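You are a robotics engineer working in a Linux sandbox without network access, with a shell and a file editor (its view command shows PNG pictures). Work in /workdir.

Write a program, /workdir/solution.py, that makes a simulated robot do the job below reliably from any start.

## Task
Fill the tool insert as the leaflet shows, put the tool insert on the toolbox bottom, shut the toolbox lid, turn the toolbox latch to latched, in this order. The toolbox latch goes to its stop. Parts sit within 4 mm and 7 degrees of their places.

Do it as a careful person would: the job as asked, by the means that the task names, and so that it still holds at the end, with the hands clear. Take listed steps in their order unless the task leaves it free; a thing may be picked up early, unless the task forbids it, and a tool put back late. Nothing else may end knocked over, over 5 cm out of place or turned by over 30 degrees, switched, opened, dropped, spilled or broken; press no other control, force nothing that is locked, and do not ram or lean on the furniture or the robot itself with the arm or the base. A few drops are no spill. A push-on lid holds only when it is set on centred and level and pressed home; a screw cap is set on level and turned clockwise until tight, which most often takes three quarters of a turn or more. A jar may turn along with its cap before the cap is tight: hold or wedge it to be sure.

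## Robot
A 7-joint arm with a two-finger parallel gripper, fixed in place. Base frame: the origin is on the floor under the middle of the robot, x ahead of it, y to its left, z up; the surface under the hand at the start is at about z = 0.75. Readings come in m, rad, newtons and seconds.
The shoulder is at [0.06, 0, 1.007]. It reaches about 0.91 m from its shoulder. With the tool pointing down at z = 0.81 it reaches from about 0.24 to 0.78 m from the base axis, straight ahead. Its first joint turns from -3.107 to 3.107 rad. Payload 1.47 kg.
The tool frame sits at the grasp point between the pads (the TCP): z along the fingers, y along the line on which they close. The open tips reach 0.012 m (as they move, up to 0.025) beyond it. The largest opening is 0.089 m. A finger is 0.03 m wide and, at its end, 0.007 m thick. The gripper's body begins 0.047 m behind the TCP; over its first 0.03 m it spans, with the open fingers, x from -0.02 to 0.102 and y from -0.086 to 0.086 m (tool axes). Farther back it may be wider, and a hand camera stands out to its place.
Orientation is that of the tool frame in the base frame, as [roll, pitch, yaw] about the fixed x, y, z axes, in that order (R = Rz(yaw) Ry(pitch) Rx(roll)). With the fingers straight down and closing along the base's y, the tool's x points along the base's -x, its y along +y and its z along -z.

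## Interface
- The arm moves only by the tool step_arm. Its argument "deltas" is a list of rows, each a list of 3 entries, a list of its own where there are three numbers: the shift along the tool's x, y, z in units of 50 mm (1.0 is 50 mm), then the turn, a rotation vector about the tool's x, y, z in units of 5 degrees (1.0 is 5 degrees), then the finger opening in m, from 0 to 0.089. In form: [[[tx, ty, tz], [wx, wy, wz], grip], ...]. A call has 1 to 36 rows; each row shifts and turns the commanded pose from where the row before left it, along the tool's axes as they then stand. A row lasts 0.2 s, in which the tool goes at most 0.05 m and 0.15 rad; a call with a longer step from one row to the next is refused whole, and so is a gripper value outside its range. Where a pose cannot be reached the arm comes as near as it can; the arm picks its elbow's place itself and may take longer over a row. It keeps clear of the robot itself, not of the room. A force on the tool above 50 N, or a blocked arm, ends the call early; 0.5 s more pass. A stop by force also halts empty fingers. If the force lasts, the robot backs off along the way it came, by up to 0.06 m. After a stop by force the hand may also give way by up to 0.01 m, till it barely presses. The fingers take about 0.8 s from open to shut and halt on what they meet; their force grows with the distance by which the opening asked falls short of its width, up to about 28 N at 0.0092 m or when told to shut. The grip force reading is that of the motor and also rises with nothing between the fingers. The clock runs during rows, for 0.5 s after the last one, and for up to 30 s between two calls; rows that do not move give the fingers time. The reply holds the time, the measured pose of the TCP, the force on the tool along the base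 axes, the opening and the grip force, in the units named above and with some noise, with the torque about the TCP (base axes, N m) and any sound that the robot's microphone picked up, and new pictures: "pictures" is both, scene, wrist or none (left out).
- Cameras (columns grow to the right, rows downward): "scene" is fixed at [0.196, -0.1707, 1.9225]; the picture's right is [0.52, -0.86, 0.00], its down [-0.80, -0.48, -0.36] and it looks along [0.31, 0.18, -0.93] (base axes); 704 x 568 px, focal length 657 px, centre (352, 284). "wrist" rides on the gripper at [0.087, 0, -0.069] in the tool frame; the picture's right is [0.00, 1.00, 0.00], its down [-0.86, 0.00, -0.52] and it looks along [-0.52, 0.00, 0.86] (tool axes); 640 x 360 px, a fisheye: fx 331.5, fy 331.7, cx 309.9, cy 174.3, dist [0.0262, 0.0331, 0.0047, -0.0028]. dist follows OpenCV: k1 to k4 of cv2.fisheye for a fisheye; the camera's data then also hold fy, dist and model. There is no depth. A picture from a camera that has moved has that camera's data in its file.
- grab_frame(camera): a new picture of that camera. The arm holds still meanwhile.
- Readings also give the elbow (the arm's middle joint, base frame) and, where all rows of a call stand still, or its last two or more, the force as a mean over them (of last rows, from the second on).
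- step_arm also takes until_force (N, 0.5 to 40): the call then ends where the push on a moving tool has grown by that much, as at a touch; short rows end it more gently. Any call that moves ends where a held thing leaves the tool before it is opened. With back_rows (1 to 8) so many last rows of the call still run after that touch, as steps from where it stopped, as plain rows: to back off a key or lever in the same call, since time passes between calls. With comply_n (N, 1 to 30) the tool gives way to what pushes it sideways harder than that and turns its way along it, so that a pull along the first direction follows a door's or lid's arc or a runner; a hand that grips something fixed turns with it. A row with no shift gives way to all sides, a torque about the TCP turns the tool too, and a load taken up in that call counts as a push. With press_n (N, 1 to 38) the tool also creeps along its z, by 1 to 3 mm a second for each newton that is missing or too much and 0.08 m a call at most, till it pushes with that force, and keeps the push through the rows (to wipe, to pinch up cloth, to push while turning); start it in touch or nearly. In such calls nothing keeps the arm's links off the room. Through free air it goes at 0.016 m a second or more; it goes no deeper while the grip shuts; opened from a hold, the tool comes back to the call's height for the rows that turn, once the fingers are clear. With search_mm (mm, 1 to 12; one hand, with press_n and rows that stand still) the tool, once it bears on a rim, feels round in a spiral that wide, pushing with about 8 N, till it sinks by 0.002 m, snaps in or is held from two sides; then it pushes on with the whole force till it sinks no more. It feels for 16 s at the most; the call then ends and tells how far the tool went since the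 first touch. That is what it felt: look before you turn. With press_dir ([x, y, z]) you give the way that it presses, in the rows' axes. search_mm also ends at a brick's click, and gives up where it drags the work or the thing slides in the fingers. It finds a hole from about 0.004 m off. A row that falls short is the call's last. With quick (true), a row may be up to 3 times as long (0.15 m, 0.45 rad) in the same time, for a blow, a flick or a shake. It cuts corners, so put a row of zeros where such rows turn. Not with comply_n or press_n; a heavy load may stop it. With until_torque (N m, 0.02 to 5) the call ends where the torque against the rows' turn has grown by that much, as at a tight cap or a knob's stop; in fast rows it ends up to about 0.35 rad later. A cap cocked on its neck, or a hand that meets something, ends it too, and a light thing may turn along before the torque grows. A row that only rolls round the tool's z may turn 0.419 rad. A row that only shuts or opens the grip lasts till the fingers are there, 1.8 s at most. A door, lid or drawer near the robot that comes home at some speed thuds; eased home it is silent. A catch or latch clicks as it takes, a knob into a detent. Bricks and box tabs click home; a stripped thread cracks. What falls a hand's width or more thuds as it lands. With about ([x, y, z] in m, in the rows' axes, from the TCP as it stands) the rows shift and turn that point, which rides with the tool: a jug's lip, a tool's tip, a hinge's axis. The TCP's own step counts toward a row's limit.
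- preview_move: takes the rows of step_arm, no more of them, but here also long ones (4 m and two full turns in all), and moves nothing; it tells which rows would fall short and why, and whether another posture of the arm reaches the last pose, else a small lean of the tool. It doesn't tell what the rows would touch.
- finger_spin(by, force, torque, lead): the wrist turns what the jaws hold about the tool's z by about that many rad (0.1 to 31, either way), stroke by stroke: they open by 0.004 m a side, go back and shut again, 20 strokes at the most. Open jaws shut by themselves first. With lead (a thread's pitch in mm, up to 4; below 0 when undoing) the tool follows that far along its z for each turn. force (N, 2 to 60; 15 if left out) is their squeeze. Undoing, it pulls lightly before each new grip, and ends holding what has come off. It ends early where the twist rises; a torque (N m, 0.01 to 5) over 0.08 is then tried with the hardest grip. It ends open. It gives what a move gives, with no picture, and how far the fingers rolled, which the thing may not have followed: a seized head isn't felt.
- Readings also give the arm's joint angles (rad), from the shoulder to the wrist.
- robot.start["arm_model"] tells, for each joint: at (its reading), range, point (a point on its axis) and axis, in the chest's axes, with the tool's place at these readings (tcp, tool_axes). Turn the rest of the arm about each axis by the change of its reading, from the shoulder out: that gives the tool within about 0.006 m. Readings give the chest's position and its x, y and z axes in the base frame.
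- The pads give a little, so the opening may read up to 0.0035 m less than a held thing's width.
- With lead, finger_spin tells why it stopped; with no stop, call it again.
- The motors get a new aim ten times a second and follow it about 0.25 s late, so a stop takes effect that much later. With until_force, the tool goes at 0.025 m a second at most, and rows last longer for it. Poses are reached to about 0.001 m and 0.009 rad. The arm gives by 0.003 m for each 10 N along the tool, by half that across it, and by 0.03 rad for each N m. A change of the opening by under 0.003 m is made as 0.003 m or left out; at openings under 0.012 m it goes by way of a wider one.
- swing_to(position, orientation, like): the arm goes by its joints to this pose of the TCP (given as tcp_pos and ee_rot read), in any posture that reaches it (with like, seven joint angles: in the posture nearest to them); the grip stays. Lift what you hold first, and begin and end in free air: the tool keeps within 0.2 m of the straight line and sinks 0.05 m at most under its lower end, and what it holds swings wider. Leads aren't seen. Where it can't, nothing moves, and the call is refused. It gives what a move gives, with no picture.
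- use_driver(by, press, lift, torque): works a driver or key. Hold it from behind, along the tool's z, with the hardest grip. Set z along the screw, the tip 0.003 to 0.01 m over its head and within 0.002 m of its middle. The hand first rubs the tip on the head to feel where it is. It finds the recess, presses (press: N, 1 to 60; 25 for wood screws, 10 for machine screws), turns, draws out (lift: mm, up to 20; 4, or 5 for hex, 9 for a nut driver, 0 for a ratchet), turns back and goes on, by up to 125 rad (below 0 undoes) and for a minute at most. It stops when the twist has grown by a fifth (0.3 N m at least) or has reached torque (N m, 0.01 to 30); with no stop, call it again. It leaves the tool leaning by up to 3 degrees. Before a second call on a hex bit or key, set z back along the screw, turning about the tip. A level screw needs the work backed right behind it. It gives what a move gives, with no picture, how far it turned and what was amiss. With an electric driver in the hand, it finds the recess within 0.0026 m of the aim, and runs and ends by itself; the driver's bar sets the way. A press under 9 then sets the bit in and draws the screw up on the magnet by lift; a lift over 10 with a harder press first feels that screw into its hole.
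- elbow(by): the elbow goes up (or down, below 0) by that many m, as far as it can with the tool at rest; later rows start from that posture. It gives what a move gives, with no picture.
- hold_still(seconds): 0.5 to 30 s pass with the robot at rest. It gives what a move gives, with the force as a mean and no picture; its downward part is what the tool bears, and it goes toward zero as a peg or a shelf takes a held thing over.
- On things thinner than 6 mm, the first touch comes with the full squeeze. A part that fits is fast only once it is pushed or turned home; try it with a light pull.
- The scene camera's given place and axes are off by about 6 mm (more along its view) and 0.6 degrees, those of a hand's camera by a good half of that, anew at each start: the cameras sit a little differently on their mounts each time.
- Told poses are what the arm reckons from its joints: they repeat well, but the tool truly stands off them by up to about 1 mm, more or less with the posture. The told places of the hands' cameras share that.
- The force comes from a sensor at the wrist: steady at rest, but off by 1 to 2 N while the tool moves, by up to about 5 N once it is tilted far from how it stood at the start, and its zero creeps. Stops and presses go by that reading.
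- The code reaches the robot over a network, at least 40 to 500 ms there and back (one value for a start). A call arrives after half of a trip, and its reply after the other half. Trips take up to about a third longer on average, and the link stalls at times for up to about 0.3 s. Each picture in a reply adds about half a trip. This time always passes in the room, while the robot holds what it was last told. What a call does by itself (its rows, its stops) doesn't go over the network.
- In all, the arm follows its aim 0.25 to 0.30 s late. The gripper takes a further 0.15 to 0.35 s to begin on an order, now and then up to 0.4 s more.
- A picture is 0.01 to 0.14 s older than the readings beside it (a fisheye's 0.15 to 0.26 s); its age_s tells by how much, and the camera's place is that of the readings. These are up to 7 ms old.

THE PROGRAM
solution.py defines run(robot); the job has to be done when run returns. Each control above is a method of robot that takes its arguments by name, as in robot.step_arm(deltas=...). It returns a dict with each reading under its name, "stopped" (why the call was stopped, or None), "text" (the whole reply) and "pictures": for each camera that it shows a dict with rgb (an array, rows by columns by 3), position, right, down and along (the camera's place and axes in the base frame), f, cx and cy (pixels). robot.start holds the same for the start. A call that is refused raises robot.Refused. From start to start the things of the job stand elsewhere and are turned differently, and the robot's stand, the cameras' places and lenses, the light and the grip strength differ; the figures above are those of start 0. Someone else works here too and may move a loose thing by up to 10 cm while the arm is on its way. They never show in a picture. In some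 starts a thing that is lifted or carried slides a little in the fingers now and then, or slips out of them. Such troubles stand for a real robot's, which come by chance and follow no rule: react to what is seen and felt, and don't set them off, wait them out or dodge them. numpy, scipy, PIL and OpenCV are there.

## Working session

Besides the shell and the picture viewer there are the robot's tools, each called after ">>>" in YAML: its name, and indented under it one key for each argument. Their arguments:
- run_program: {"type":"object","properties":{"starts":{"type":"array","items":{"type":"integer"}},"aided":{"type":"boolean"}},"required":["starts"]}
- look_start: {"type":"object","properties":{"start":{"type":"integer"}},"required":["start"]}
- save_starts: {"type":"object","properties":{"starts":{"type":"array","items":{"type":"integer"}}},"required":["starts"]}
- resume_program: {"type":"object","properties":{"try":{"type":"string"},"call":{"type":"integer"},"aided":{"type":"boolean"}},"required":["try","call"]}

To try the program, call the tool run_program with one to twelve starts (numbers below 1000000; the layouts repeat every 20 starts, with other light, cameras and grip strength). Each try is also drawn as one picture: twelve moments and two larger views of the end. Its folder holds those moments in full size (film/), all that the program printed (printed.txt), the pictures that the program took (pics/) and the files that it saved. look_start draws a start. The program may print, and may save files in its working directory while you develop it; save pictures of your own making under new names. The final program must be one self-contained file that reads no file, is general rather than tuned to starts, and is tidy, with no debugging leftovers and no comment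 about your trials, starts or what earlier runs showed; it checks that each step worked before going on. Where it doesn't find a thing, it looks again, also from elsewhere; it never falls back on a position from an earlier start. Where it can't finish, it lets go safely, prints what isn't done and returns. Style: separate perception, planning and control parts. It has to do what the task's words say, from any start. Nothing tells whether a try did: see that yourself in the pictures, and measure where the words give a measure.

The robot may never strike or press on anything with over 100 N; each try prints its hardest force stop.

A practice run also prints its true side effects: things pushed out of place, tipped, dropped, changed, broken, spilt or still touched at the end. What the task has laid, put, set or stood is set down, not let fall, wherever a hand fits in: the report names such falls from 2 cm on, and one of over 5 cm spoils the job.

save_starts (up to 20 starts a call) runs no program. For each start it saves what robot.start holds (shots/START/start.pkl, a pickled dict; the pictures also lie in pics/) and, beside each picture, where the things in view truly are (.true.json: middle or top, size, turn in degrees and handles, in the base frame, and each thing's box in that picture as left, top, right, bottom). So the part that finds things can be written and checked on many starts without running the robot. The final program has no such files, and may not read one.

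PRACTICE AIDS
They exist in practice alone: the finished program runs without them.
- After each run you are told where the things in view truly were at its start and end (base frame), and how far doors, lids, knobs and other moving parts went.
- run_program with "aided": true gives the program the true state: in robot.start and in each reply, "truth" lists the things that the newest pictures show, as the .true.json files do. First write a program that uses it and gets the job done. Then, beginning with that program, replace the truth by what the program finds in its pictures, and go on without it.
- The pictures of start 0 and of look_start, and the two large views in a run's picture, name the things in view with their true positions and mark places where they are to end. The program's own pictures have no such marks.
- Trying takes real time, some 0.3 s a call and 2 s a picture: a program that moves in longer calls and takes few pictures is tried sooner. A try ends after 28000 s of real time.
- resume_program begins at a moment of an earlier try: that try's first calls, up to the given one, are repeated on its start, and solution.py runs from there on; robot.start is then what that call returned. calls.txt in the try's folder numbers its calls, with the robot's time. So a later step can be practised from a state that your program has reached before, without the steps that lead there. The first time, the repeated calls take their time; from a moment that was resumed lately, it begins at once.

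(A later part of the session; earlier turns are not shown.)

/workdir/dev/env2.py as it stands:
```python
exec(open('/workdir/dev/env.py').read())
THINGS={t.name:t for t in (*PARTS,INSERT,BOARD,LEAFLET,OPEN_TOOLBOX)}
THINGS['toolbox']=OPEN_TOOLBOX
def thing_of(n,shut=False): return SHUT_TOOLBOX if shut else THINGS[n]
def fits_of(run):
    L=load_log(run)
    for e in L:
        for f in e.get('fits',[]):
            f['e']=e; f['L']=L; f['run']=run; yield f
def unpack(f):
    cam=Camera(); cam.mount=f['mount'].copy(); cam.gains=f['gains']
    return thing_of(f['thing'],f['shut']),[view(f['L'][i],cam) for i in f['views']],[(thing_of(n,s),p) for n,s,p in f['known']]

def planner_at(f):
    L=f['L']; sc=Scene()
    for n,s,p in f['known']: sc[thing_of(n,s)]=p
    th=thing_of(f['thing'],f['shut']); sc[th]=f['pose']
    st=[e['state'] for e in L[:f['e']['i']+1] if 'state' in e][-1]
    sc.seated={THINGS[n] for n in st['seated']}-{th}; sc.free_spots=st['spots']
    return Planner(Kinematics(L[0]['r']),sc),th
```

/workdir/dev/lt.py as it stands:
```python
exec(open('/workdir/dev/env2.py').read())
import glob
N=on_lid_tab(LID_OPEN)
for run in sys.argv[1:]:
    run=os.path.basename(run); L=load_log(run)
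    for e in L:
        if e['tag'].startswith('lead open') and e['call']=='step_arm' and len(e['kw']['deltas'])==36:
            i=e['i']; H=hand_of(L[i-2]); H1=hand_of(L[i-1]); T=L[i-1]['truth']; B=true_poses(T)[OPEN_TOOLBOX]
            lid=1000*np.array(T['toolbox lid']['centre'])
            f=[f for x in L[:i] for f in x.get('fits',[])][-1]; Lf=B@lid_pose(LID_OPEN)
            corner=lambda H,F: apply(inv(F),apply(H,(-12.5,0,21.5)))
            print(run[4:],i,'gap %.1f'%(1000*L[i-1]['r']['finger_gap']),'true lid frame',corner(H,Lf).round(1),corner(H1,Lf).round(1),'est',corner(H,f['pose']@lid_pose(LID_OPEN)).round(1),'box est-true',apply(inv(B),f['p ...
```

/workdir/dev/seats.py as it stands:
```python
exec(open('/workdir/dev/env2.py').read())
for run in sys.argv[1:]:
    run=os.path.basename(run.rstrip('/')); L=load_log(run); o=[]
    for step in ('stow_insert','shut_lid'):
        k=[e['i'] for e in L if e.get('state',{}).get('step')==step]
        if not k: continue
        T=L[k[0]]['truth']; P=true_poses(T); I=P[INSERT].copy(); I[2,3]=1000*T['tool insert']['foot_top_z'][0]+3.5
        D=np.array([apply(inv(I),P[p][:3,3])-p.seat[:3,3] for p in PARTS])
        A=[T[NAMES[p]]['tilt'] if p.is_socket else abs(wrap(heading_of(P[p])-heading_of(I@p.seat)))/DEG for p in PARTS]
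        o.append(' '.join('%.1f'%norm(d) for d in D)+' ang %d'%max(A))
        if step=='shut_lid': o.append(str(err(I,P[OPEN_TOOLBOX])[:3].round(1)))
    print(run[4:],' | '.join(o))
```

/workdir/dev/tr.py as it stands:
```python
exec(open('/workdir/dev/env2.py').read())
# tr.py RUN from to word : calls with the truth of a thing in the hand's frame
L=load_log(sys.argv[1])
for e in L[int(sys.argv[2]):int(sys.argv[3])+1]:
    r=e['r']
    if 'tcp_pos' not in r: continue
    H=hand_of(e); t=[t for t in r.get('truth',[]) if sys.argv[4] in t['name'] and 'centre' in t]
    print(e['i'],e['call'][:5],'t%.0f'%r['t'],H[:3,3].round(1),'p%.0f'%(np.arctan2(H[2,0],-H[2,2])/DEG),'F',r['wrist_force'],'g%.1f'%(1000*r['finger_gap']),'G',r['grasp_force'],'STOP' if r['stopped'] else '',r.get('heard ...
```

>>> run_program:
  starts: [67,63,66,80,81,85,89,90,93,94,96,97]
  aided: true

```text
start 67: the program ran to its end; ended at 1202 s after 398 calls; force stops 0; side effects: none; picture: runs/023_start67/film.png
truly, at the start (base frame, m): tool insert middle [0.596, -0.009, 0.782], turned -92.0 degrees; big cross-head screwdriver middle [0.515, -0.226, 0.76], turned -79.0 degrees; mains tester screwdriver middle [0.664, -0.268, 0.756], turned -40.0 degrees; slim flat screwdriver middle [0.535, -0.403, 0.755], turned 77.0 degrees; slim cross-head screwdriver middle [0.674, -0.452, 0.755], turned 71.0 degrees; red wrench socket middle [0.763, -0.005, 0.771], turned -124.0 degrees; yellow wrench socket middle [0.692, 0.051, 0.771], turned -90.0 degrees; green wrench socket middle [0.748, -0.041, 0.771], turned -90.0 degrees; white wrench socket middle [0.692, -0.041, 0.771], turned -90.0 degrees; purple wrench socket middle [0.748, 0.051, 0.771], turned -90.0 degrees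; pink wrench socket middle [0.706, 0.021, 0.771], turned -3.0 degrees; toolbox bottom top [0.627, 0.292, 0.754], turned -107.0 degrees; toolbox lid middle [0.767, 0.251, 0.897], turned to 120.0 degrees (shut 0.0, open 120.0); toolbox latch middle [0.564, 0.311, 0.81], turned to 160.0 degrees (shut 0.0, open 160.0); right tray link middle [0.641, 0.153, 0.851], turned to 120.0 degrees (shut 0.0, open 120.0)
truly, at the end (base frame, m): toolbox lid middle [0.64, 0.287, 0.871], turned to -0.0 degrees (shut 0.0, open 120.0); toolbox latch middle [0.562, 0.312, 0.846], turned to -0.0 degrees (shut 0.0, open 160.0); toolbox handle middle [0.668, 0.278, 0.88], turned to -0.0 degrees (shut 0.0, open 90.0); toolbox middle [0.637, 0.288, 0.797], turned -107.0 degrees
truly, parts that move: toolbox lid turns from 0 (shut) to 120 (open) degrees: 120 at the start, -0 to 120 on the way, -0 at the end; toolbox latch turns from 0 (shut) to 160 (open) degrees: 160 at the start, -0 to 160 on the way, -0 at the end; right tray link turns from 0 (shut) to 120 (open) degrees: 120 at the start, -0 to 120 on the way, -0 at the end; toolbox tray turns from 0 (shut) to 120 (open) degrees: 120 at the start, -0 to 120 on the way, -0 at the end; tester flag label turns from 0 (shut) to 170 (open) degrees: 4 at the start, -6.9 to 4.1 on the way, -6.5 at the end; left tray link turns from 0 (shut) to 120 (open) degrees: 120 at the start, 120 to 120 on the way, 120 at the end; toolbox handle turns from 0 (shut) to 90 (open) degrees: -0 at the start, -0 to -0 on the way, -0 at the end
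Done.

start 63: the program ran to its end; ended at 1153 s after 444 calls; force stops 0; side effects: none; picture: runs/023_start63/film.png
truly, at the start (base frame, m): tool insert middle [0.483, 0.042, 0.782], turned -57.0 degrees; big cross-head screwdriver middle [0.461, -0.176, 0.76], turned -68.0 degrees; mains tester screwdriver middle [0.545, -0.186, 0.756], turned -84.0 degrees; slim flat screwdriver middle [0.45, -0.411, 0.755], turned 95.0 degrees; slim cross-head screwdriver middle [0.611, -0.429, 0.755], turned 17.0 degrees; red wrench socket middle [0.698, 0.005, 0.771], turned -90.0 degrees; yellow wrench socket middle [0.642, 0.051, 0.771], turned -90.0 degrees; green wrench socket middle [0.667, -0.004, 0.771], turned -146.0 degrees; white wrench socket middle [0.655, -0.042, 0.771], turned -169.0 degrees; purple wrench socket middle [0.693, 0.036, 0.771], turned -134.0 degrees; pink wrench socket middle [0.627, 0.012, 0.771], turned -157.0 degrees; toolbox bottom top [0.551, 0.337, 0.754], turned -74.0 degrees; toolbox lid middle [0.691, 0.377, 0.897], turned to 120.0 degrees (shut 0.0, open 120.0); toolbox latch middle [0.487, 0.319, 0.81], turned to 160.0 degrees (shut 0.0, open 160.0)
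truly, at the end (base frame, m): toolbox lid middle [0.571, 0.337, 0.871], turned to -0.0 degrees (shut 0.0, open 120.0); toolbox latch middle [0.493, 0.316, 0.846], turned to -0.0 degrees (shut 0.0, open 160.0); toolbox handle middle [0.599, 0.345, 0.88], turned to -0.0 degrees (shut 0.0, open 90.0); toolbox middle [0.568, 0.337, 0.797], turned -74.0 degrees; socket board middle [0.67, 0.005, 0.754], turned -90.0 degrees
truly, parts that move: toolbox lid turns from 0 (shut) to 120 (open) degrees: 120 at the start, -0 to 120 on the way, -0 at the end; toolbox latch turns from 0 (shut) to 160 (open) degrees: 160 at the start, 0 to 160 on the way, -0 at the end; right tray link turns from 0 (shut) to 120 (open) degrees: 120 at the start, -0 to 120 on the way, -0 at the end; toolbox tray turns from 0 (shut) to 120 (open) degrees: 120 at the start, -0 to 120 on the way, -0 at the end; tester flag label turns from 0 (shut) to 170 (open) degrees: 4 at the start, -3.2 to 4.1 on the way, -3 at the end; left tray link turns from 0 (shut) to 120 (open) degrees: 120 at the start, -0 to 120 on the way, -0 at the end; toolbox handle turns from 0 (shut) to 90 (open) degrees: -0 at the start, -0 to -0 on the way, -0 at the end
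Done.

start 66: the program ran to its end; ended at 993 s after 394 calls; force stops 0; side effects: none; picture: runs/023_start66/film.png
truly, at the start (base frame, m): tool insert middle [0.529, 0.008, 0.782], turned -83.0 degrees; big cross-head screwdriver middle [0.491, -0.21, 0.76], turned -78.0 degrees; mains tester screwdriver middle [0.619, -0.248, 0.756], turned -73.0 degrees; slim flat screwdriver middle [0.489, -0.421, 0.755], turned 45.0 degrees; slim cross-head screwdriver middle [0.631, -0.493, 0.755], turned 39.0 degrees; red wrench socket middle [0.698, 0.005, 0.771], turned -90.0 degrees; yellow wrench socket middle [0.642, 0.051, 0.771], turned -90.0 degrees; green wrench socket middle [0.698, -0.041, 0.771], turned -90.0 degrees; white wrench socket middle [0.631, -0.039, 0.771], turned -110.0 degrees; purple wrench socket middle [0.698, 0.051, 0.771], turned -90.0 degrees; pink wrench socket middle [0.642, 0.005, 0.771], turned -90.0 degrees; toolbox bottom top [0.566, 0.331, 0.754], turned -63.0 degrees; toolbox lid middle [0.696, 0.398, 0.897], turned to 120.0 degrees (shut 0.0, open 120.0); toolbox latch middle [0.507, 0.301, 0.81], turned to 160.0 degrees (shut 0.0, open 160.0)
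truly, at the end (base frame, m): toolbox lid middle [0.579, 0.335, 0.871], turned to -0.0 degrees (shut 0.0, open 120.0); toolbox latch middle [0.506, 0.298, 0.846], turned to -0.0 degrees (shut 0.0, open 160.0); toolbox handle middle [0.605, 0.348, 0.88], turned to -0.0 degrees (shut 0.0, open 90.0); toolbox middle [0.576, 0.334, 0.797], turned -63.0 degrees
truly, parts that move: toolbox lid turns from 0 (shut) to 120 (open) degrees: 120 at the start, -0 to 120 on the way, -0 at the end; toolbox latch turns from 0 (shut) to 160 (open) degrees: 160 at the start, -0 to 160 on the way, -0 at the end; toolbox tray turns from 0 (shut) to 120 (open) degrees: 120 at the start, -0 to 120 on the way, -0 at the end; right tray link turns from 0 (shut) to 120 (open) degrees: 120 at the start, 120 to 120 on the way, 120 at the end; tester flag label turns from 0 (shut) to 170 (open) degrees: 4 at the start, -4.1 to 4.1 on the way, -3.7 at the end; left tray link turns from 0 (shut) to 120 (open) degrees: 120 at the start, -0 to 120 on the way, -0 at the end; toolbox handle turns from 0 (shut) to 90 (open) degrees: -0 at the start, -0 to -0 on the way, -0 at the end
Setback: the slim cross-head screwdriver slipped out of the fingers
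Done.

start 80: the program ran to its end; ended at 1099 s after 369 calls; force stops 0; side effects: none; picture: runs/023_start80/film.png
truly, at the start (base frame, m): tool insert middle [0.482, 0.04, 0.782], turned -17.0 degrees; big cross-head screwdriver middle [0.495, -0.257, 0.76], turned -97.0 degrees; mains tester screwdriver middle [0.589, -0.204, 0.756], turned -58.0 degrees; slim flat screwdriver middle [0.622, -0.36, 0.755], turned -75.0 degrees; slim cross-head screwdriver middle [0.499, -0.47, 0.755], turned 47.0 degrees; red wrench socket middle [0.681, 0.008, 0.771], turned 12.0 degrees; yellow wrench socket middle [0.667, 0.046, 0.771], turned 28.0 degrees; green wrench socket middle [0.698, -0.041, 0.771], turned -90.0 degrees; white wrench socket middle [0.642, -0.041, 0.771], turned -90.0 degrees; purple wrench socket middle [0.718, 0.011, 0.771], turned 109.0 degrees; pink wrench socket middle [0.642, 0.005, 0.771], turned -90.0 degrees; toolbox bottom top [0.545, 0.333, 0.754], turned -106.0 degrees; toolbox lid middle [0.685, 0.293, 0.897], turned to 120.0 degrees (shut 0.0, open 120.0); toolbox latch middle [0.481, 0.35, 0.81], turned to 160.0 degrees (shut 0.0, open 160.0); right tray link middle [0.56, 0.193, 0.851], turned to 120.0 degrees (shut 0.0, open 120.0); toolbox tray middle [0.636, 0.311, 0.866], turned to 120.0 degrees (shut 0.0, open 120.0)
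truly, at the end (base frame, m): toolbox lid middle [0.555, 0.324, 0.871], turned to -0.0 degrees (shut 0.0, open 120.0); toolbox latch middle [0.476, 0.344, 0.846], turned to -0.0 degrees (shut 0.0, open 160.0); toolbox handle middle [0.583, 0.317, 0.88], turned to -0.0 degrees (shut 0.0, open 90.0); toolbox middle [0.552, 0.325, 0.797], turned -105.0 degrees
truly, parts that move: toolbox lid turns from 0 (shut) to 120 (open) degrees: 120 at the start, -0 to 120 on the way, -0 at the end; toolbox latch turns from 0 (shut) to 160 (open) degrees: 160 at the start, -0 to 160 on the way, -0 at the end; right tray link turns from 0 (shut) to 120 (open) degrees: 120 at the start, -0 to 120 on the way, -0 at the end; toolbox tray turns from 0 (shut) to 120 (open) degrees: 120 at the start, -0 to 120 on the way, -0 at the end; tester flag label turns from 0 (shut) to 170 (open) degrees: 4 at the start, -3.7 to 4.1 on the way, -3.1 at the end; left tray link turns from 0 (shut) to 120 (open) degrees: 120 at the start, -0 to 120 on the way, -0 at the end; toolbox handle turns from 0 (shut) to 90 (open) degrees: -0 at the start, -0 to -0 on the way, -0 at the end
Setback: the hand was stopped on its way
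Done.

start 81: the program ran to its end; ended at 969 s after 361 calls; force stops 0; side effects: none; picture: runs/023_start81/film.png
truly, at the start (base frame, m): tool insert middle [0.536, 0.012, 0.782], turned -178.0 degrees; big cross-head screwdriver middle [0.523, -0.176, 0.76], turned -62.0 degrees; mains tester screwdriver middle [0.656, -0.22, 0.756], turned -82.0 degrees; slim flat screwdriver middle [0.566, -0.32, 0.755], turned 44.0 degrees; slim cross-head screwdriver middle [0.546, -0.402, 0.755], turned 54.0 degrees; red wrench socket middle [0.732, 0.046, 0.771], turned 34.0 degrees; yellow wrench socket middle [0.763, 0.054, 0.771], turned -146.0 degrees; green wrench socket middle [0.748, 0.009, 0.771], turned -90.0 degrees; white wrench socket middle [0.692, 0.009, 0.771], turned -90.0 degrees; purple wrench socket middle [0.719, 0.094, 0.771], turned 119.0 degrees; pink wrench socket middle [0.692, 0.055, 0.771], turned -90.0 degrees; toolbox bottom top [0.608, 0.371, 0.754], turned -79.0 degrees; toolbox lid middle [0.751, 0.4, 0.897], turned to 120.0 degrees (shut 0.0, open 120.0); toolbox latch middle [0.543, 0.358, 0.81], turned to 160.0 degrees (shut 0.0, open 160.0)
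truly, at the end (base frame, m): toolbox lid middle [0.62, 0.377, 0.871], turned to -0.0 degrees (shut 0.0, open 120.0); toolbox latch middle [0.54, 0.361, 0.846], turned to -0.0 degrees (shut 0.0, open 160.0); toolbox handle middle [0.648, 0.383, 0.88], turned to -0.0 degrees (shut 0.0, open 90.0); toolbox middle [0.617, 0.377, 0.797], turned -79.0 degrees
truly, parts that move: toolbox lid turns from 0 (shut) to 120 (open) degrees: 120 at the start, -0 to 120 on the way, -0 at the end; toolbox latch turns from 0 (shut) to 160 (open) degrees: 160 at the start, -0 to 160 on the way, -0 at the end; right tray link turns from 0 (shut) to 120 (open) degrees: 120 at the start, -0 to 120 on the way, -0 at the end; toolbox tray turns from 0 (shut) to 120 (open) degrees: 120 at the start, -0 to 120 on the way, -0 at the end; tester flag label turns from 0 (shut) to 170 (open) degrees: 4 at the start, -7.2 to 4.1 on the way, -6.8 at the end; left tray link turns from 0 (shut) to 120 (open) degrees: 120 at the start, 120 to 120 on the way, 120 at the end; toolbox handle turns from 0 (shut) to 90 (open) degrees: -0 at the start, -0 to -0 on the way, -0 at the end
Done.

start 85: the program ran to its end; ended at 1043 s after 394 calls; force stops 0; side effects: none; picture: runs/023_start85/film.png
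truly, at the start (base frame, m): tool insert middle [0.48, 0.031, 0.782], turned 5.0 degrees; big cross-head screwdriver middle [0.479, -0.205, 0.76], turned -80.0 degrees; mains tester screwdriver middle [0.62, -0.146, 0.756], turned -68.0 degrees; slim flat screwdriver middle [0.605, -0.352, 0.755], turned 45.0 degrees; slim cross-head screwdriver middle [0.537, -0.455, 0.755], turned 44.0 degrees; red wrench socket middle [0.698, 0.005, 0.771], turned -90.0 degrees; yellow wrench socket middle [0.657, 0.037, 0.771], turned -95.0 degrees; green wrench socket middle [0.698, -0.041, 0.771], turned -90.0 degrees; white wrench socket middle [0.642, -0.041, 0.771], turned -90.0 degrees; purple wrench socket middle [0.698, 0.051, 0.771], turned -90.0 degrees; pink wrench socket middle [0.642, 0.005, 0.771], turned -90.0 degrees; toolbox bottom top [0.565, 0.289, 0.754], turned -96.0 degrees; toolbox lid middle [0.71, 0.275, 0.897], turned to 120.0 degrees (shut 0.0, open 120.0); toolbox latch middle [0.499, 0.296, 0.81], turned to 160.0 degrees (shut 0.0, open 160.0)
truly, at the end (base frame, m): toolbox lid middle [0.579, 0.291, 0.871], turned to -0.0 degrees (shut 0.0, open 120.0); toolbox latch middle [0.498, 0.3, 0.846], turned to -0.0 degrees (shut 0.0, open 160.0); toolbox handle middle [0.607, 0.288, 0.88], turned to -0.0 degrees (shut 0.0, open 90.0); toolbox middle [0.576, 0.291, 0.797], turned -96.0 degrees
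truly, parts that move: toolbox lid turns from 0 (shut) to 120 (open) degrees: 120 at the start, -0 to 120 on the way, -0 at the end; toolbox latch turns from 0 (shut) to 160 (open) degrees: 160 at the start, -0 to 160 on the way, -0 at the end; toolbox tray turns from 0 (shut) to 120 (open) degrees: 120 at the start, -0 to 120 on the way, -0 at the end; right tray link turns from 0 (shut) to 120 (open) degrees: 120 at the start, 120 to 120 on the way, 120 at the end; tester flag label turns from 0 (shut) to 170 (open) degrees: 4 at the start, -2.6 to 4.1 on the way, -2.3 at the end; left tray link turns from 0 (shut) to 120 (open) degrees: 120 at the start, -0 to 120 on the way, -0 at the end; toolbox handle turns from 0 (shut) to 90 (open) degrees: -0 at the start, -0 to -0 on the way, -0 at the end
Setback: the views of the tool insert don't agree
Done.

start 89: the program ran to its end; ended at 967 s after 366 calls; force stops 0; side effects: none; picture: runs/023_start89/film.png
truly, at the start (base frame, m): tool insert middle [0.578, -0.099, 0.782], turned -83.0 degrees; big cross-head screwdriver middle [0.538, -0.32, 0.76], turned -72.0 degrees; mains tester screwdriver middle [0.627, -0.327, 0.756], turned -76.0 degrees; slim flat screwdriver middle [0.587, -0.49, 0.755], turned 89.0 degrees; slim cross-head screwdriver middle [0.538, -0.539, 0.755], turned 71.0 degrees; red wrench socket middle [0.749, -0.086, 0.771], turned -116.0 degrees; yellow wrench socket middle [0.692, -0.049, 0.771], turned -90.0 degrees; green wrench socket middle [0.748, -0.141, 0.771], turned -90.0 degrees; white wrench socket middle [0.692, -0.141, 0.771], turned -90.0 degrees; purple wrench socket middle [0.748, -0.049, 0.771], turned -90.0 degrees; pink wrench socket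 middle [0.692, -0.095, 0.771], turned -90.0 degrees; toolbox bottom top [0.633, 0.23, 0.754], turned -118.0 degrees; toolbox lid middle [0.761, 0.16, 0.897], turned to 120.0 degrees (shut 0.0, open 120.0); toolbox latch middle [0.574, 0.261, 0.81], turned to 160.0 degrees (shut 0.0, open 160.0)
truly, at the end (base frame, m): toolbox lid middle [0.646, 0.223, 0.871], turned to -0.0 degrees (shut 0.0, open 120.0); toolbox latch middle [0.574, 0.262, 0.846], turned to -0.0 degrees (shut 0.0, open 160.0); toolbox handle middle [0.671, 0.209, 0.88], turned to -0.0 degrees (shut 0.0, open 90.0); toolbox middle [0.643, 0.224, 0.797], turned -118.0 degrees
truly, parts that move: toolbox lid turns from 0 (shut) to 120 (open) degrees: 120 at the start, -0 to 120 on the way, -0 at the end; toolbox latch turns from 0 (shut) to 160 (open) degrees: 160 at the start, -0 to 160 on the way, -0 at the end; toolbox tray turns from 0 (shut) to 120 (open) degrees: 120 at the start, -0 to 120 on the way, -0 at the end; right tray link turns from 0 (shut) to 120 (open) degrees: 120 at the start, -0 to 120 on the way, -0 at the end; tester flag label turns from 0 (shut) to 170 (open) degrees: 4 at the start, -7.4 to 4.1 on the way, -7 at the end; toolbox handle turns from 0 (shut) to 90 (open) degrees: 0.1 at the start, -0 to 0.1 on the way, -0 at the end; left tray link turns from 0 (shut) to 120 (open) degrees: 120 at the start, 120 to 120 on the way, 120 at the end
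Done.

start 90: the program ran to its end; ended at 971 s after 356 calls; force stops 0; side effects: none; picture: runs/023_start90/film.png
truly, at the start (base frame, m): tool insert middle [0.577, -0.005, 0.782], turned -100.0 degrees; big cross-head screwdriver middle [0.501, -0.235, 0.76], turned -103.0 degrees; mains tester screwdriver middle [0.659, -0.266, 0.756], turned -40.0 degrees; slim flat screwdriver middle [0.633, -0.424, 0.755], turned 92.0 degrees; slim cross-head screwdriver middle [0.573, -0.522, 0.755], turned 13.0 degrees; red wrench socket middle [0.732, -0.055, 0.771], turned -55.0 degrees; yellow wrench socket middle [0.672, -0.008, 0.771], turned -118.0 degrees; green wrench socket middle [0.719, -0.015, 0.771], turned 6.0 degrees; white wrench socket middle [0.766, -0.056, 0.771], turned 16.0 degrees; purple wrench socket middle [0.748, 0.001, 0.771], turned -90.0 degrees; pink wrench socket middle [0.692, -0.045, 0.771], turned -90.0 degrees; toolbox bottom top [0.63, 0.291, 0.754], turned -99.0 degrees; toolbox lid middle [0.775, 0.269, 0.897], turned to 120.0 degrees (shut 0.0, open 120.0); toolbox latch middle [0.565, 0.301, 0.81], turned to 160.0 degrees (shut 0.0, open 160.0); right tray link middle [0.663, 0.154, 0.851], turned to 120.0 degrees (shut 0.0, open 120.0); toolbox tray middle [0.724, 0.281, 0.866], turned to 120.0 degrees (shut 0.0, open 120.0)
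truly, at the end (base frame, m): toolbox lid middle [0.645, 0.293, 0.871], turned to -0.0 degrees (shut 0.0, open 120.0); toolbox latch middle [0.565, 0.306, 0.846], turned to -0.0 degrees (shut 0.0, open 160.0); toolbox handle middle [0.674, 0.289, 0.88], turned to -0.0 degrees (shut 0.0, open 90.0); toolbox middle [0.642, 0.294, 0.797], turned -99.0 degrees
truly, parts that move: toolbox lid turns from 0 (shut) to 120 (open) degrees: 120 at the start, -0 to 120 on the way, -0 at the end; toolbox latch turns from 0 (shut) to 160 (open) degrees: 160 at the start, -0 to 160 on the way, -0 at the end; right tray link turns from 0 (shut) to 120 (open) degrees: 120 at the start, 120 to 120 on the way, 120 at the end; toolbox tray turns from 0 (shut) to 120 (open) degrees: 120 at the start, -0 to 120 on the way, -0 at the end; tester flag label turns from 0 (shut) to 170 (open) degrees: 4 at the start, -5.7 to 4.1 on the way, -5.3 at the end; left tray link turns from 0 (shut) to 120 (open) degrees: 120 at the start, -0 to 120 on the way, -0 at the end; toolbox handle turns from 0 (shut) to 90 (open) degrees: -0 at the start, -0 to -0 on the way, -0 at the end
Done.

start 93: the program ran to its end; ended at 1242 s after 505 calls; force stops 0; side effects: none; picture: runs/023_start93/film.png
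truly, at the start (base frame, m): tool insert middle [0.538, 0.008, 0.782], turned -83.0 degrees; big cross-head screwdriver middle [0.496, -0.227, 0.76], turned -80.0 degrees; mains tester screwdriver middle [0.599, -0.238, 0.756], turned -50.0 degrees; slim flat screwdriver middle [0.503, -0.404, 0.755], turned 63.0 degrees; slim cross-head screwdriver middle [0.634, -0.46, 0.755], turned 69.0 degrees; red wrench socket middle [0.698, 0.005, 0.771], turned -90.0 degrees; yellow wrench socket middle [0.642, 0.051, 0.771], turned -90.0 degrees; green wrench socket middle [0.698, -0.041, 0.771], turned -90.0 degrees; white wrench socket middle [0.642, -0.041, 0.771], turned -90.0 degrees; purple wrench socket middle [0.671, 0.047, 0.771], turned 91.0 degrees; pink wrench socket middle [0.668, 0.015, 0.771], turned -7.0 degrees; toolbox bottom top [0.563, 0.324, 0.754], turned -94.0 degrees; toolbox lid middle [0.709, 0.313, 0.897], turned to 120.0 degrees (shut 0.0, open 120.0); toolbox latch middle [0.498, 0.329, 0.81], turned to 160.0 degrees (shut 0.0, open 160.0); tester flag label middle [0.596, -0.265, 0.754], turned to 4.0 degrees (shut 0.0, open 170.0)
truly, at the end (base frame, m): toolbox lid middle [0.58, 0.328, 0.871], turned to -0.0 degrees (shut 0.0, open 120.0); toolbox latch middle [0.499, 0.335, 0.846], turned to -0.0 degrees (shut 0.0, open 160.0); toolbox handle middle [0.609, 0.325, 0.88], turned to -0.0 degrees (shut 0.0, open 90.0); toolbox middle [0.577, 0.328, 0.797], turned -95.0 degrees
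truly, parts that move: toolbox lid turns from 0 (shut) to 120 (open) degrees: 120 at the start, 0 to 120 on the way, -0 at the end; toolbox latch turns from 0 (shut) to 160 (open) degrees: 160 at the start, -0 to 160 on the way, -0 at the end; tester flag label turns from 0 (shut) to 170 (open) degrees: 4 at the start, -33.5 to 4 on the way, -33.5 at the end; right tray link turns from 0 (shut) to 120 (open) degrees: 120 at the start, -0 to 120 on the way, -0 at the end; toolbox tray turns from 0 (shut) to 120 (open) degrees: 120 at the start, 0 to 120 on the way, -0 at the end; left tray link turns from 0 (shut) to 120 (open) degrees: 120 at the start, -0 to 120 on the way, -0 at the end; toolbox handle turns from 0 (shut) to 90 (open) degrees: -0 at the start, -0 to -0 on the way, -0 at the end
Setback: the yellow socket slipped out of the fingers
Setback: the white socket slipped out of the fingers
Done.

start 94: the program ran to its end; ended at 1007 s after 398 calls; force stops 0; side effects: none; picture: runs/023_start94/film.png
truly, at the start (base frame, m): tool insert middle [0.584, 0.093, 0.782], turned -87.0 degrees; big cross-head screwdriver middle [0.532, -0.142, 0.76], turned -73.0 degrees; mains tester screwdriver middle [0.656, -0.136, 0.756], turned -55.0 degrees; slim flat screwdriver middle [0.621, -0.27, 0.755], turned -157.0 degrees; slim cross-head screwdriver middle [0.542, -0.349, 0.755], turned 12.0 degrees; red wrench socket middle [0.729, 0.118, 0.771], turned -15.0 degrees; yellow wrench socket middle [0.699, 0.154, 0.771], turned -93.0 degrees; green wrench socket middle [0.751, 0.059, 0.771], turned -93.0 degrees; white wrench socket middle [0.695, 0.062, 0.771], turned -93.0 degrees; purple wrench socket middle [0.755, 0.151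, 0.771], turned -93.0 degrees; pink wrench socket middle [0.697, 0.108, 0.771], turned -93.0 degrees; toolbox bottom top [0.639, 0.391, 0.754], turned -97.0 degrees; toolbox lid middle [0.784, 0.373, 0.897], turned to 120.0 degrees (shut 0.0, open 120.0); toolbox latch middle [0.574, 0.399, 0.81], turned to 160.0 degrees (shut 0.0, open 160.0)
truly, at the end (base frame, m): toolbox lid middle [0.651, 0.393, 0.871], turned to -0.0 degrees (shut 0.0, open 120.0); toolbox latch middle [0.571, 0.403, 0.846], turned to -0.0 degrees (shut 0.0, open 160.0); toolbox handle middle [0.68, 0.389, 0.88], turned to -0.0 degrees (shut 0.0, open 90.0); toolbox middle [0.648, 0.393, 0.797], turned -97.0 degrees
truly, parts that move: toolbox lid turns from 0 (shut) to 120 (open) degrees: 120 at the start, -0 to 120 on the way, -0 at the end; toolbox latch turns from 0 (shut) to 160 (open) degrees: 160 at the start, -0 to 160 on the way, -0 at the end; right tray link turns from 0 (shut) to 120 (open) degrees: 120 at the start, 120 to 120 on the way, 120 at the end; toolbox tray turns from 0 (shut) to 120 (open) degrees: 120 at the start, -0 to 120 on the way, -0 at the end; tester flag label turns from 0 (shut) to 170 (open) degrees: 4 at the start, -4.8 to 4.1 on the way, -4.6 at the end; left tray link turns from 0 (shut) to 120 (open) degrees: 120 at the start, -0 to 120 on the way, -0 at the end; toolbox handle turns from 0 (shut) to 90 (open) degrees: -0 at the start, -0 to -0 on the way, -0 at the end
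Setback: the green socket isn't where it was
Done.

start 96: the program ran to its end; ended at 935 s after 367 calls; force stops 0; side effects: none; picture: runs/023_start96/film.png
truly, at the start (base frame, m): tool insert middle [0.574, 0.039, 0.782], turned -84.0 degrees; big cross-head screwdriver middle [0.512, -0.211, 0.76], turned -69.0 degrees; mains tester screwdriver middle [0.627, -0.189, 0.756], turned -42.0 degrees; slim flat screwdriver middle [0.545, -0.351, 0.755], turned 167.0 degrees; slim cross-head screwdriver middle [0.599, -0.453, 0.755], turned 62.0 degrees; red wrench socket middle [0.748, 0.005, 0.771], turned -90.0 degrees; yellow wrench socket middle [0.692, 0.051, 0.771], turned -90.0 degrees; green wrench socket middle [0.748, -0.041, 0.771], turned -90.0 degrees; white wrench socket middle [0.692, -0.041, 0.771], turned -90.0 degrees; purple wrench socket middle [0.767, 0.047, 0.771], turned -90.0 degrees; pink wrench socket middle [0.692, 0.005, 0.771], turned -90.0 degrees; toolbox bottom top [0.617, 0.344, 0.754], turned -86.0 degrees; toolbox lid middle [0.763, 0.354, 0.897], turned to 120.0 degrees (shut 0.0, open 120.0); toolbox latch middle [0.551, 0.34, 0.81], turned to 160.0 degrees (shut 0.0, open 160.0)
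truly, at the end (base frame, m): toolbox lid middle [0.63, 0.347, 0.871], turned to -0.0 degrees (shut 0.0, open 120.0); toolbox latch middle [0.549, 0.343, 0.846], turned to -0.0 degrees (shut 0.0, open 160.0); toolbox handle middle [0.659, 0.349, 0.88], turned to -0.0 degrees (shut 0.0, open 90.0); toolbox middle [0.627, 0.347, 0.797], turned -87.0 degrees
truly, parts that move: toolbox lid turns from 0 (shut) to 120 (open) degrees: 120 at the start, -0 to 120 on the way, -0 at the end; toolbox latch turns from 0 (shut) to 160 (open) degrees: 160 at the start, -0 to 160 on the way, -0 at the end; right tray link turns from 0 (shut) to 120 (open) degrees: 120 at the start, -0 to 120 on the way, -0 at the end; toolbox tray turns from 0 (shut) to 120 (open) degrees: 120 at the start, -0 to 120 on the way, -0 at the end; tester flag label turns from 0 (shut) to 170 (open) degrees: 4 at the start, -2.7 to 4.1 on the way, -2.5 at the end; left tray link turns from 0 (shut) to 120 (open) degrees: 120 at the start, -0 to 120 on the way, -0 at the end; toolbox handle turns from 0 (shut) to 90 (open) degrees: -0 at the start, -0 to -0 on the way, -0 at the end
Done.

start 97: the program ran to its end; ended at 1043 s after 377 calls; force stops 0; side effects: none; picture: runs/023_start97/film.png
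truly, at the start (base frame, m): tool insert middle [0.525, 0.043, 0.782], turned -94.0 degrees; big cross-head screwdriver middle [0.459, -0.193, 0.76], turned -66.0 degrees; mains tester screwdriver middle [0.635, -0.177, 0.756], turned -23.0 degrees; slim flat screwdriver middle [0.552, -0.325, 0.755], turned 70.0 degrees; slim cross-head screwdriver middle [0.587, -0.454, 0.755], turned 39.0 degrees; red wrench socket middle [0.698, 0.005, 0.771], turned -90.0 degrees; yellow wrench socket middle [0.621, 0.047, 0.771], turned 62.0 degrees; green wrench socket middle [0.698, -0.041, 0.771], turned -90.0 degrees; white wrench socket middle [0.642, -0.041, 0.771], turned -90.0 degrees; purple wrench socket middle [0.698, 0.051, 0.771], turned -90.0 degrees; pink wrench socket middle [0.645, 0.015, 0.771], turned -173.0 degrees; toolbox bottom top [0.59, 0.335, 0.754], turned -69.0 degrees; toolbox lid middle [0.726, 0.388, 0.897], turned to 120.0 degrees (shut 0.0, open 120.0); toolbox latch middle [0.529, 0.311, 0.81], turned to 160.0 degrees (shut 0.0, open 160.0)
truly, at the end (base frame, m): toolbox lid middle [0.604, 0.336, 0.871], turned to -0.0 degrees (shut 0.0, open 120.0); toolbox latch middle [0.528, 0.306, 0.846], turned to -0.0 degrees (shut 0.0, open 160.0); toolbox handle middle [0.631, 0.346, 0.88], turned to -0.0 degrees (shut 0.0, open 90.0); toolbox middle [0.601, 0.334, 0.797], turned -69.0 degrees; socket board middle [0.67, 0.005, 0.754], turned -90.0 degrees
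truly, parts that move: toolbox lid turns from 0 (shut) to 120 (open) degrees: 120 at the start, -0 to 120 on the way, -0 at the end; toolbox latch turns from 0 (shut) to 160 (open) degrees: 160 at the start, -0 to 160 on the way, -0 at the end; right tray link turns from 0 (shut) to 120 (open) degrees: 120 at the start, -0 to 120 on the way, -0 at the end; toolbox tray turns from 0 (shut) to 120 (open) degrees: 120 at the start, -0 to 120 on the way, -0 at the end; tester flag label turns from 0 (shut) to 170 (open) degrees: 4 at the start, -3.9 to 4.1 on the way, -3.6 at the end; left tray link turns from 0 (shut) to 120 (open) degrees: 120 at the start, 120 to 120 on the way, 120 at the end; toolbox handle turns from 0 (shut) to 90 (open) degrees: -0 at the start, -0 to -0 on the way, -0 at the end
Setback: the green socket isn't where it was
Done.
```

```bash
cd /workdir; python dev/seats.py runs/023_*; python dev/lt.py runs/023_* | cut -c1-150; grep -h -B6 'SETBACK' runs/023_start85/p.txt runs/023_start80/p.txt | cut -c1-200 | grep -v '^   #.*swing'; grep -c 'put_aside' runs/023_*/p.txt | tr '\n' ' '
```

```text
start63 1.7 2.1 0.5 1.6 0.8 0.8 1.0 0.8 1.0 0.8 ang 0 | 1.7 1.5 0.8 1.3 0.6 0.5 0.6 0.9 0.7 0.5 ang 0 | [ 3.8 -1.1  6.5]
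start66 1.6 1.1 2.1 1.6 1.0 1.1 1.1 1.0 0.9 0.9 ang 0 | 1.7 1.0 1.4 1.5 0.4 0.6 0.4 0.9 0.6 0.8 ang 0 | [3.6 0.4 6.5]
start67 1.8 1.9 1.6 1.0 0.8 0.9 1.6 1.6 1.5 2.2 ang 0 | 2.0 2.9 1.6 2.1 0.5 0.8 0.8 1.0 0.3 0.7 ang 0 | [2.9 0.9 6.5]
start80 2.6 1.6 0.8 1.8 1.1 1.0 0.8 1.2 1.5 1.4 ang 0 | 2.5 2.2 2.0 2.0 0.6 1.0 0.7 0.5 0.9 0.6 ang 0 | [ 1.5 -1.6  6.5]
start81 2.3 0.9 1.0 0.8 0.9 0.9 0.8 1.0 0.9 0.8 ang 0 | 2.9 0.9 0.6 0.7 0.8 0.8 0.6 0.6 1.2 0.7 ang 1 | [2.2 0.6 6.5]
start85 1.7 1.4 1.6 1.5 1.2 1.4 1.0 1.2 1.4 0.8 ang 0 | 1.9 1.6 2.0 1.2 0.6 1.0 1.5 0.5 0.9 0.7 ang 0 | [1.9 1.2 6.5]
start89 1.8 1.0 1.3 0.9 1.1 1.2 1.1 1.1 0.9 0.9 ang 0 | 1.5 0.6 1.7 0.6 0.8 0.9 1.0 1.1 0.9 0.4 ang 0 | [3.1 0.5 6.5]
start90 3.1 0.6 1.0 1.2 1.0 0.7 1.1 0.8 1.3 1.2 ang 0 | 2.5 0.8 1.1 1.3 0.6 0.6 0.6 0.3 0.6 1.0 ang 0 | [3.  0.5 6.5]
start93 2.0 0.9 1.4 1.9 0.9 1.2 0.8 0.9 1.1 0.8 ang 0 | 2.3 1.2 1.7 1.9 0.4 0.3 0.4 0.6 1.0 1.2 ang 0 | [2.9 1.2 6.5]
start94 2.2 2.0 1.0 1.6 0.8 1.6 0.8 1.3 1.6 1.3 ang 0 | 2.7 1.1 1.5 1.6 1.4 0.9 1.0 1.6 0.9 1.5 ang 0 | [4.  0.5 6.5]
start96 2.1 0.8 1.4 0.8 1.0 0.7 0.9 0.9 0.8 1.0 ang 0 | 1.5 1.6 1.6 1.5 0.4 1.3 0.7 1.2 1.4 1.0 ang 0 | [2.1 0.9 6.5]
start97 1.8 1.4 0.7 2.0 1.0 1.1 1.2 1.1 1.2 1.3 ang 0 | 1.5 1.9 1.1 2.6 0.6 0.5 0.7 1.0 0.7 0.5 ang 0 | [ 3.2 -0.1  6.5]
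start63 311 gap 34.0 true lid frame [-151.9    0.5    5.6] [-152.     0.7    5.7] est [-151.5    0.4    4.9] box est-true [ 0.8 -0.1 -0. ] F [-0.3, -0
start66 346 gap 34.0 true lid frame [-150.8    0.2    3.7] [-151.1    0.5    3.6] est [-151.1   -0.2    4.2] box est-true [-0.5 -0.7 -0. ] F [-0.4, 0.
start67 354 gap 33.9 true lid frame [-151.     0.4    5.6] [-151.     0.7    5.3] est [-150.8    0.     5.3] box est-true [ 0.4 -0.3  0. ] F [0.0, -0.
start80 324 gap 34.0 true lid frame [-151.6   -0.4    4.5] [-151.9   -0.3    4.1] est [-151.7   -0.2    4.7] box est-true [-0.2 -2.5 -0. ] F [0.2, 0.0
start81 315 gap 34.0 true lid frame [-150.3   -1.2    3.7] [-150.8   -0.8    3.4] est [-151.    -0.1    4.8] box est-true [-1.3  0.5 -0. ] F [-0.1, 0.
start85 349 gap 33.9 true lid frame [-150.6   -1.3    3.6] [-151.1   -1.5    3.7] est [-150.9   -0.3    4. ] box est-true [-0.4  1.1  0. ] F [0.5, 0.4
start89 324 gap 33.9 true lid frame [-151.5   -1.6    3.7] [-151.5   -1.4    3.7] est [-151.6   -0.4    3.8] box est-true [-0.2 -1.  -0. ] F [-0.6, -1
start90 310 gap 34.0 true lid frame [-150.3   -1.2    3.1] [-150.7   -1.7    3.1] est [-150.7    0.7    3.7] box est-true [-0.7  0.6  0. ] F [0.2, -1.
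start93 459 gap 34.0 true lid frame [-151.7   -0.2    4.6] [-151.8   -0.7    4.7] est [-151.5   -0.2    4.3] box est-true [0.4 1.1 0. ] F [-1.4, 0.5, 
start94 355 gap 33.9 true lid frame [-151.1    1.4    3.1] [-151.3    1.     3.3] est [-151.5   -0.4    3.9] box est-true [-0.9  1.9 -0. ] F [0.5, 1.0
start96 320 gap 34.0 true lid frame [-150.2   -0.8    3.8] [-150.5   -0.8    3.5] est [-150.6   -0.3    4.6] box est-true [-1.  -0.4 -0. ] F [1.2, -0.
start97 331 gap 34.0 true lid frame [-151.2    0.1    4.5] [-151.1    0.2    4.5] est [-150.8    0.7    3.9] box est-true [ 0.7 -1.9 -0. ] F [0.3, 0.3
   #24 step_ 3  t 46.7 [557.3, 39.4, 846.7] F [-0.08, -0.04, 0.43] g 88.8 0.1 q [-0.56, 0.56, 0.75, 1.78, -0.36, 1.24, -2.86] PIC  
  fit calibra tool inser ok [95] c0.87 s0.0 [ 0.2 -0.2  0.4  0.  -0.   0.1]
  fit calibra tool inser FAIL [8] c0.00 s0.0 [-0.1  0.   1.1 -0.  -0.   0.6]
  fit calibra tool inser FAIL [10] c0.10 s0.0 [-1.3  0.6 -0.   0.  -0.  -1.5]
  fit calibra tool inser FAIL [13] c0.10 s0.0 [-1.3 -0.4 -4.9  0.   0.   0.7]
  fit calibra tool inser FAIL [12] c0.04 s0.0 [ 1.1 -2.6  0.7 -0.  -0.   0.6]
!! SETBACK the views of the tool insert don't agree @24
--
   #140 step_ 3  t 432.1 [549.1, -13.1, 796.9] F [-0.33, 0.09, -0.21] g 14.5 27.6 q [-0.02, 0.33, -0.01, 2.15, 0.01, 0.67, 0.28] PIC  
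  fit track_i green sock ok [85] c0.68 s0.0 [ 0.   0.1  0.1 -0.   0.2 -0.1]
  fit fit_amo green sock ok [95] c0.66 s0.0 [ 0.1  0.1  0.4  0.1  1.3 -0.1]
   #141 step_ 5 {'press_n': 8, 'search_mm': 3, 'press_dir': [0.01399954267114851, 0.0015924968390503024, 0.9999007334524844]} t 450.7 [546.1, -13.6, 786.6] F [-0.2, -0.29, 7.43] g 14.5 27.8 q [-0.01, 
   #142 step_ 4  t 453.3 [546.1, -13.6, 786.7] F [0.1, 0.22, 0.22] g 18.5 0.0 q [-0.01, 0.34, -0.02, 2.17, 0.01, 0.64, 0.3]   
   #143 step_ 13  t 456.9 [546.4, -10.8, 853.2] F [0.0, 0.0, 0.1] g 18.5 0.0 q [-0.02, 0.21, -0.01, 2.13, 0.01, 0.82, 0.26]   
!! SETBACK the hand was stopped on its way @143
runs/023_start63/p.txt:0 runs/023_start66/p.txt:0 runs/023_start67/p.txt:0 runs/023_start80/p.txt:0 runs/023_start81/p.txt:0 runs/023_start85/p.txt:0 runs/023_start89/p.txt:0 runs/023_start90/p.txt:0 runs/023_start93/p.txt:0 runs/023_start94/p.txt:0 runs/023_start96/p.txt:0 runs/023_start97/p.txt:0 
```

```bash
cd /workdir; cat dev/seats2.py; python dev/seats2.py runs/023_* runs/020_start6[2348] runs/020_start7[1289]| tail -14; python dev/tr.py 023_start80 132 144 green | cut -c1-200; sed -n '/== put  @13[0-9]/,/SETBACK/p' runs/023_start80/p.txt | grep -v '^   #' | cut -c1-150
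```

```text
exec(open('/workdir/dev/env2.py').read())
DD=[]
for run in sys.argv[1:]:
    run=os.path.basename(run.rstrip('/')); L=load_log(run)
    for step in ('stow_insert','shut_lid'):
        k=[e['i'] for e in L if e.get('state',{}).get('step')==step]
        if not k: continue
        T=L[k[0]]['truth']; P=true_poses(T); I=P[INSERT].copy(); I[2,3]=1000*T['tool insert']['centre'][2]-28.5
        DD.append([apply(inv(I),P[p][:3,3])-p.seat[:3,3] for p in PARTS[:5]])
DD=np.array(DD)
for i,p in enumerate(PARTS[:5]): print(p.name[:10],p.seat[:3,3],DD[:,i].mean(0),DD[:,i].std(0),DD[:,i,0].min().round(1),DD[:,i,0].max().round(1))
big cross- [-30.9 -33.3  15. ] [0.89 0.36 1.5 ] [0.95 0.55 0.  ] -1.7 2.7
slim flat  [-42.75  19.    15.  ] [ 0.4 -0.1 -0.5] [1.18 0.53 0.  ] -1.6 2.7
slim cross [-19.4  40.5  15. ] [-0.58 -0.46 -0.5 ] [0.84 0.57 0.  ] -1.9 1.8
mains test [-19.75  -2.8   15.  ] [-0.03 -0.1   0.53] [1.29 0.45 0.16] -1.6 2.5
green sock [ 69.3 -33.   13.2] [-0.07  0.14 -0.2 ] [0.45 0.55 0.5 ] -1.0 0.7
132 step_ t410 [703.2 -33.8 792.5] p-0 F [-0.3, 0.2, 0.3] g14.5 G 27.2   (array([698., -41., 772.]), array([-8.8, -0.1, 20.5]), 0)
133 step_ t414 [703.  -34.1 862.9] p-0 F [-0.2, 0.2, 0.1] g14.5 G 27.7   (array([698., -42., 842.]), array([-9.3,  0.4, 20.9]), 0)
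134 swing t417 [549.5 -12.6 857.8] p-0 F [0.1, -0.1, 0.0] g14.5 G 27.6   (array([541., -11., 837.]), array([-8.5,  1.1, 20.8]), 0)
135 step_ t418 [550.6 -13.3 857.2] p-0 F [-0.1, 0.0, -0.1] g14.5 G 28.3   (array([542., -11., 836.]), array([-8.8,  0.5, 21.2]), 0)
136 step_ t423 [549.4 -13.2 813. ] p-0 F [-0.4, 0.1, -0.4] g14.5 G 27.9   (array([541., -11., 792.]), array([-8.6,  0.5, 21. ]), 0)
137 step_ t424 [549.5 -13.3 813.2] p-0 F [-0.4, 0.2, -0.1] g14.5 G 28.4   (array([541., -11., 792.]), array([-8.7,  0.4, 21.2]), 0)
138 step_ t428 [548.9 -13.2 801.4] p-1 F [-0.2, 0.2, -0.2] g14.5 G 27.8   (array([541., -11., 780.]), array([-7.9,  0.4, 21.5]), 1)
139 step_ t431 [549.  -13.1 796.7] p-1 F [-0.1, 0.0, -0.3] g14.5 G 27.6 STOP  (array([541., -11., 776.]), array([-8. ,  0.5, 20.8]), 1)
140 step_ t432 [549.1 -13.1 796.9] p-1 F [-0.3, 0.0, -0.2] g14.5 G 27.6   (array([541., -11., 776.]), array([-8.1,  0.5, 21. ]), 1)
141 step_ t451 [546.1 -13.6 786.6] p-1 F [-0.1, -3.3, 8.6] g14.5 G 27.8   (array([538., -11., 766.]), array([-8.3,  0.1, 20.7]), 0)
142 step_ t453 [546.1 -13.6 786.7] p-1 F [0.1, 0.2, 0.1] g18.5 G 0.0   (array([538., -11., 766.]), array([-8.3,  0.1, 20.8]), 0)
143 step_ t457 [546.4 -10.8 853.2] p-1 F [0.0, 0.0, 0.1] g18.5 G 0.0   (array([538., -11., 766.]), array([-6.9,  3.1, 87.3]), 0)
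144 step_ t459 [546.5 -10.8 853. ] p-1 F [0.1, 0.2, -0.2] g26.5 G 0.0   (array([538., -11., 766.]), array([-7. ,  3.1, 87.1]), 0)
== put  @133 green socket
  fit track_i green sock ok [85] c0.30 s0.0 [ 0.2 -0.1  0.9  0.   0.3  0.1]
  fit fit_amo green sock ok [90] c0.29 s0.0 [ 0.1 -0.1 -0.   0.1  1.1  0.1]
  fit keep_up tool inser ok [84] c0.84 s0.0 [-0.8 -0.6 -0.   0.  -0.   0. ]
  fit track_i green sock ok [83] c0.44 s0.0 [ 0.1 -0.2  0.2 -0.   0.2  0.2]
  fit fit_amo green sock ok [92] c0.43 s0.0 [ 0.1 -0.2  0.1  0.1  1.   0.2]
  fit keep_up tool inser ok [72] c0.80 s0.0 [-0.2 -0.1  0.   0.  -0.   0.1]
  fit track_i green sock ok [85] c0.68 s0.0 [ 0.   0.1  0.1 -0.   0.2 -0.1]
  fit fit_amo green sock ok [95] c0.66 s0.0 [ 0.1  0.1  0.4  0.1  1.3 -0.1]
!! SETBACK the hand was stopped on its way @143
```

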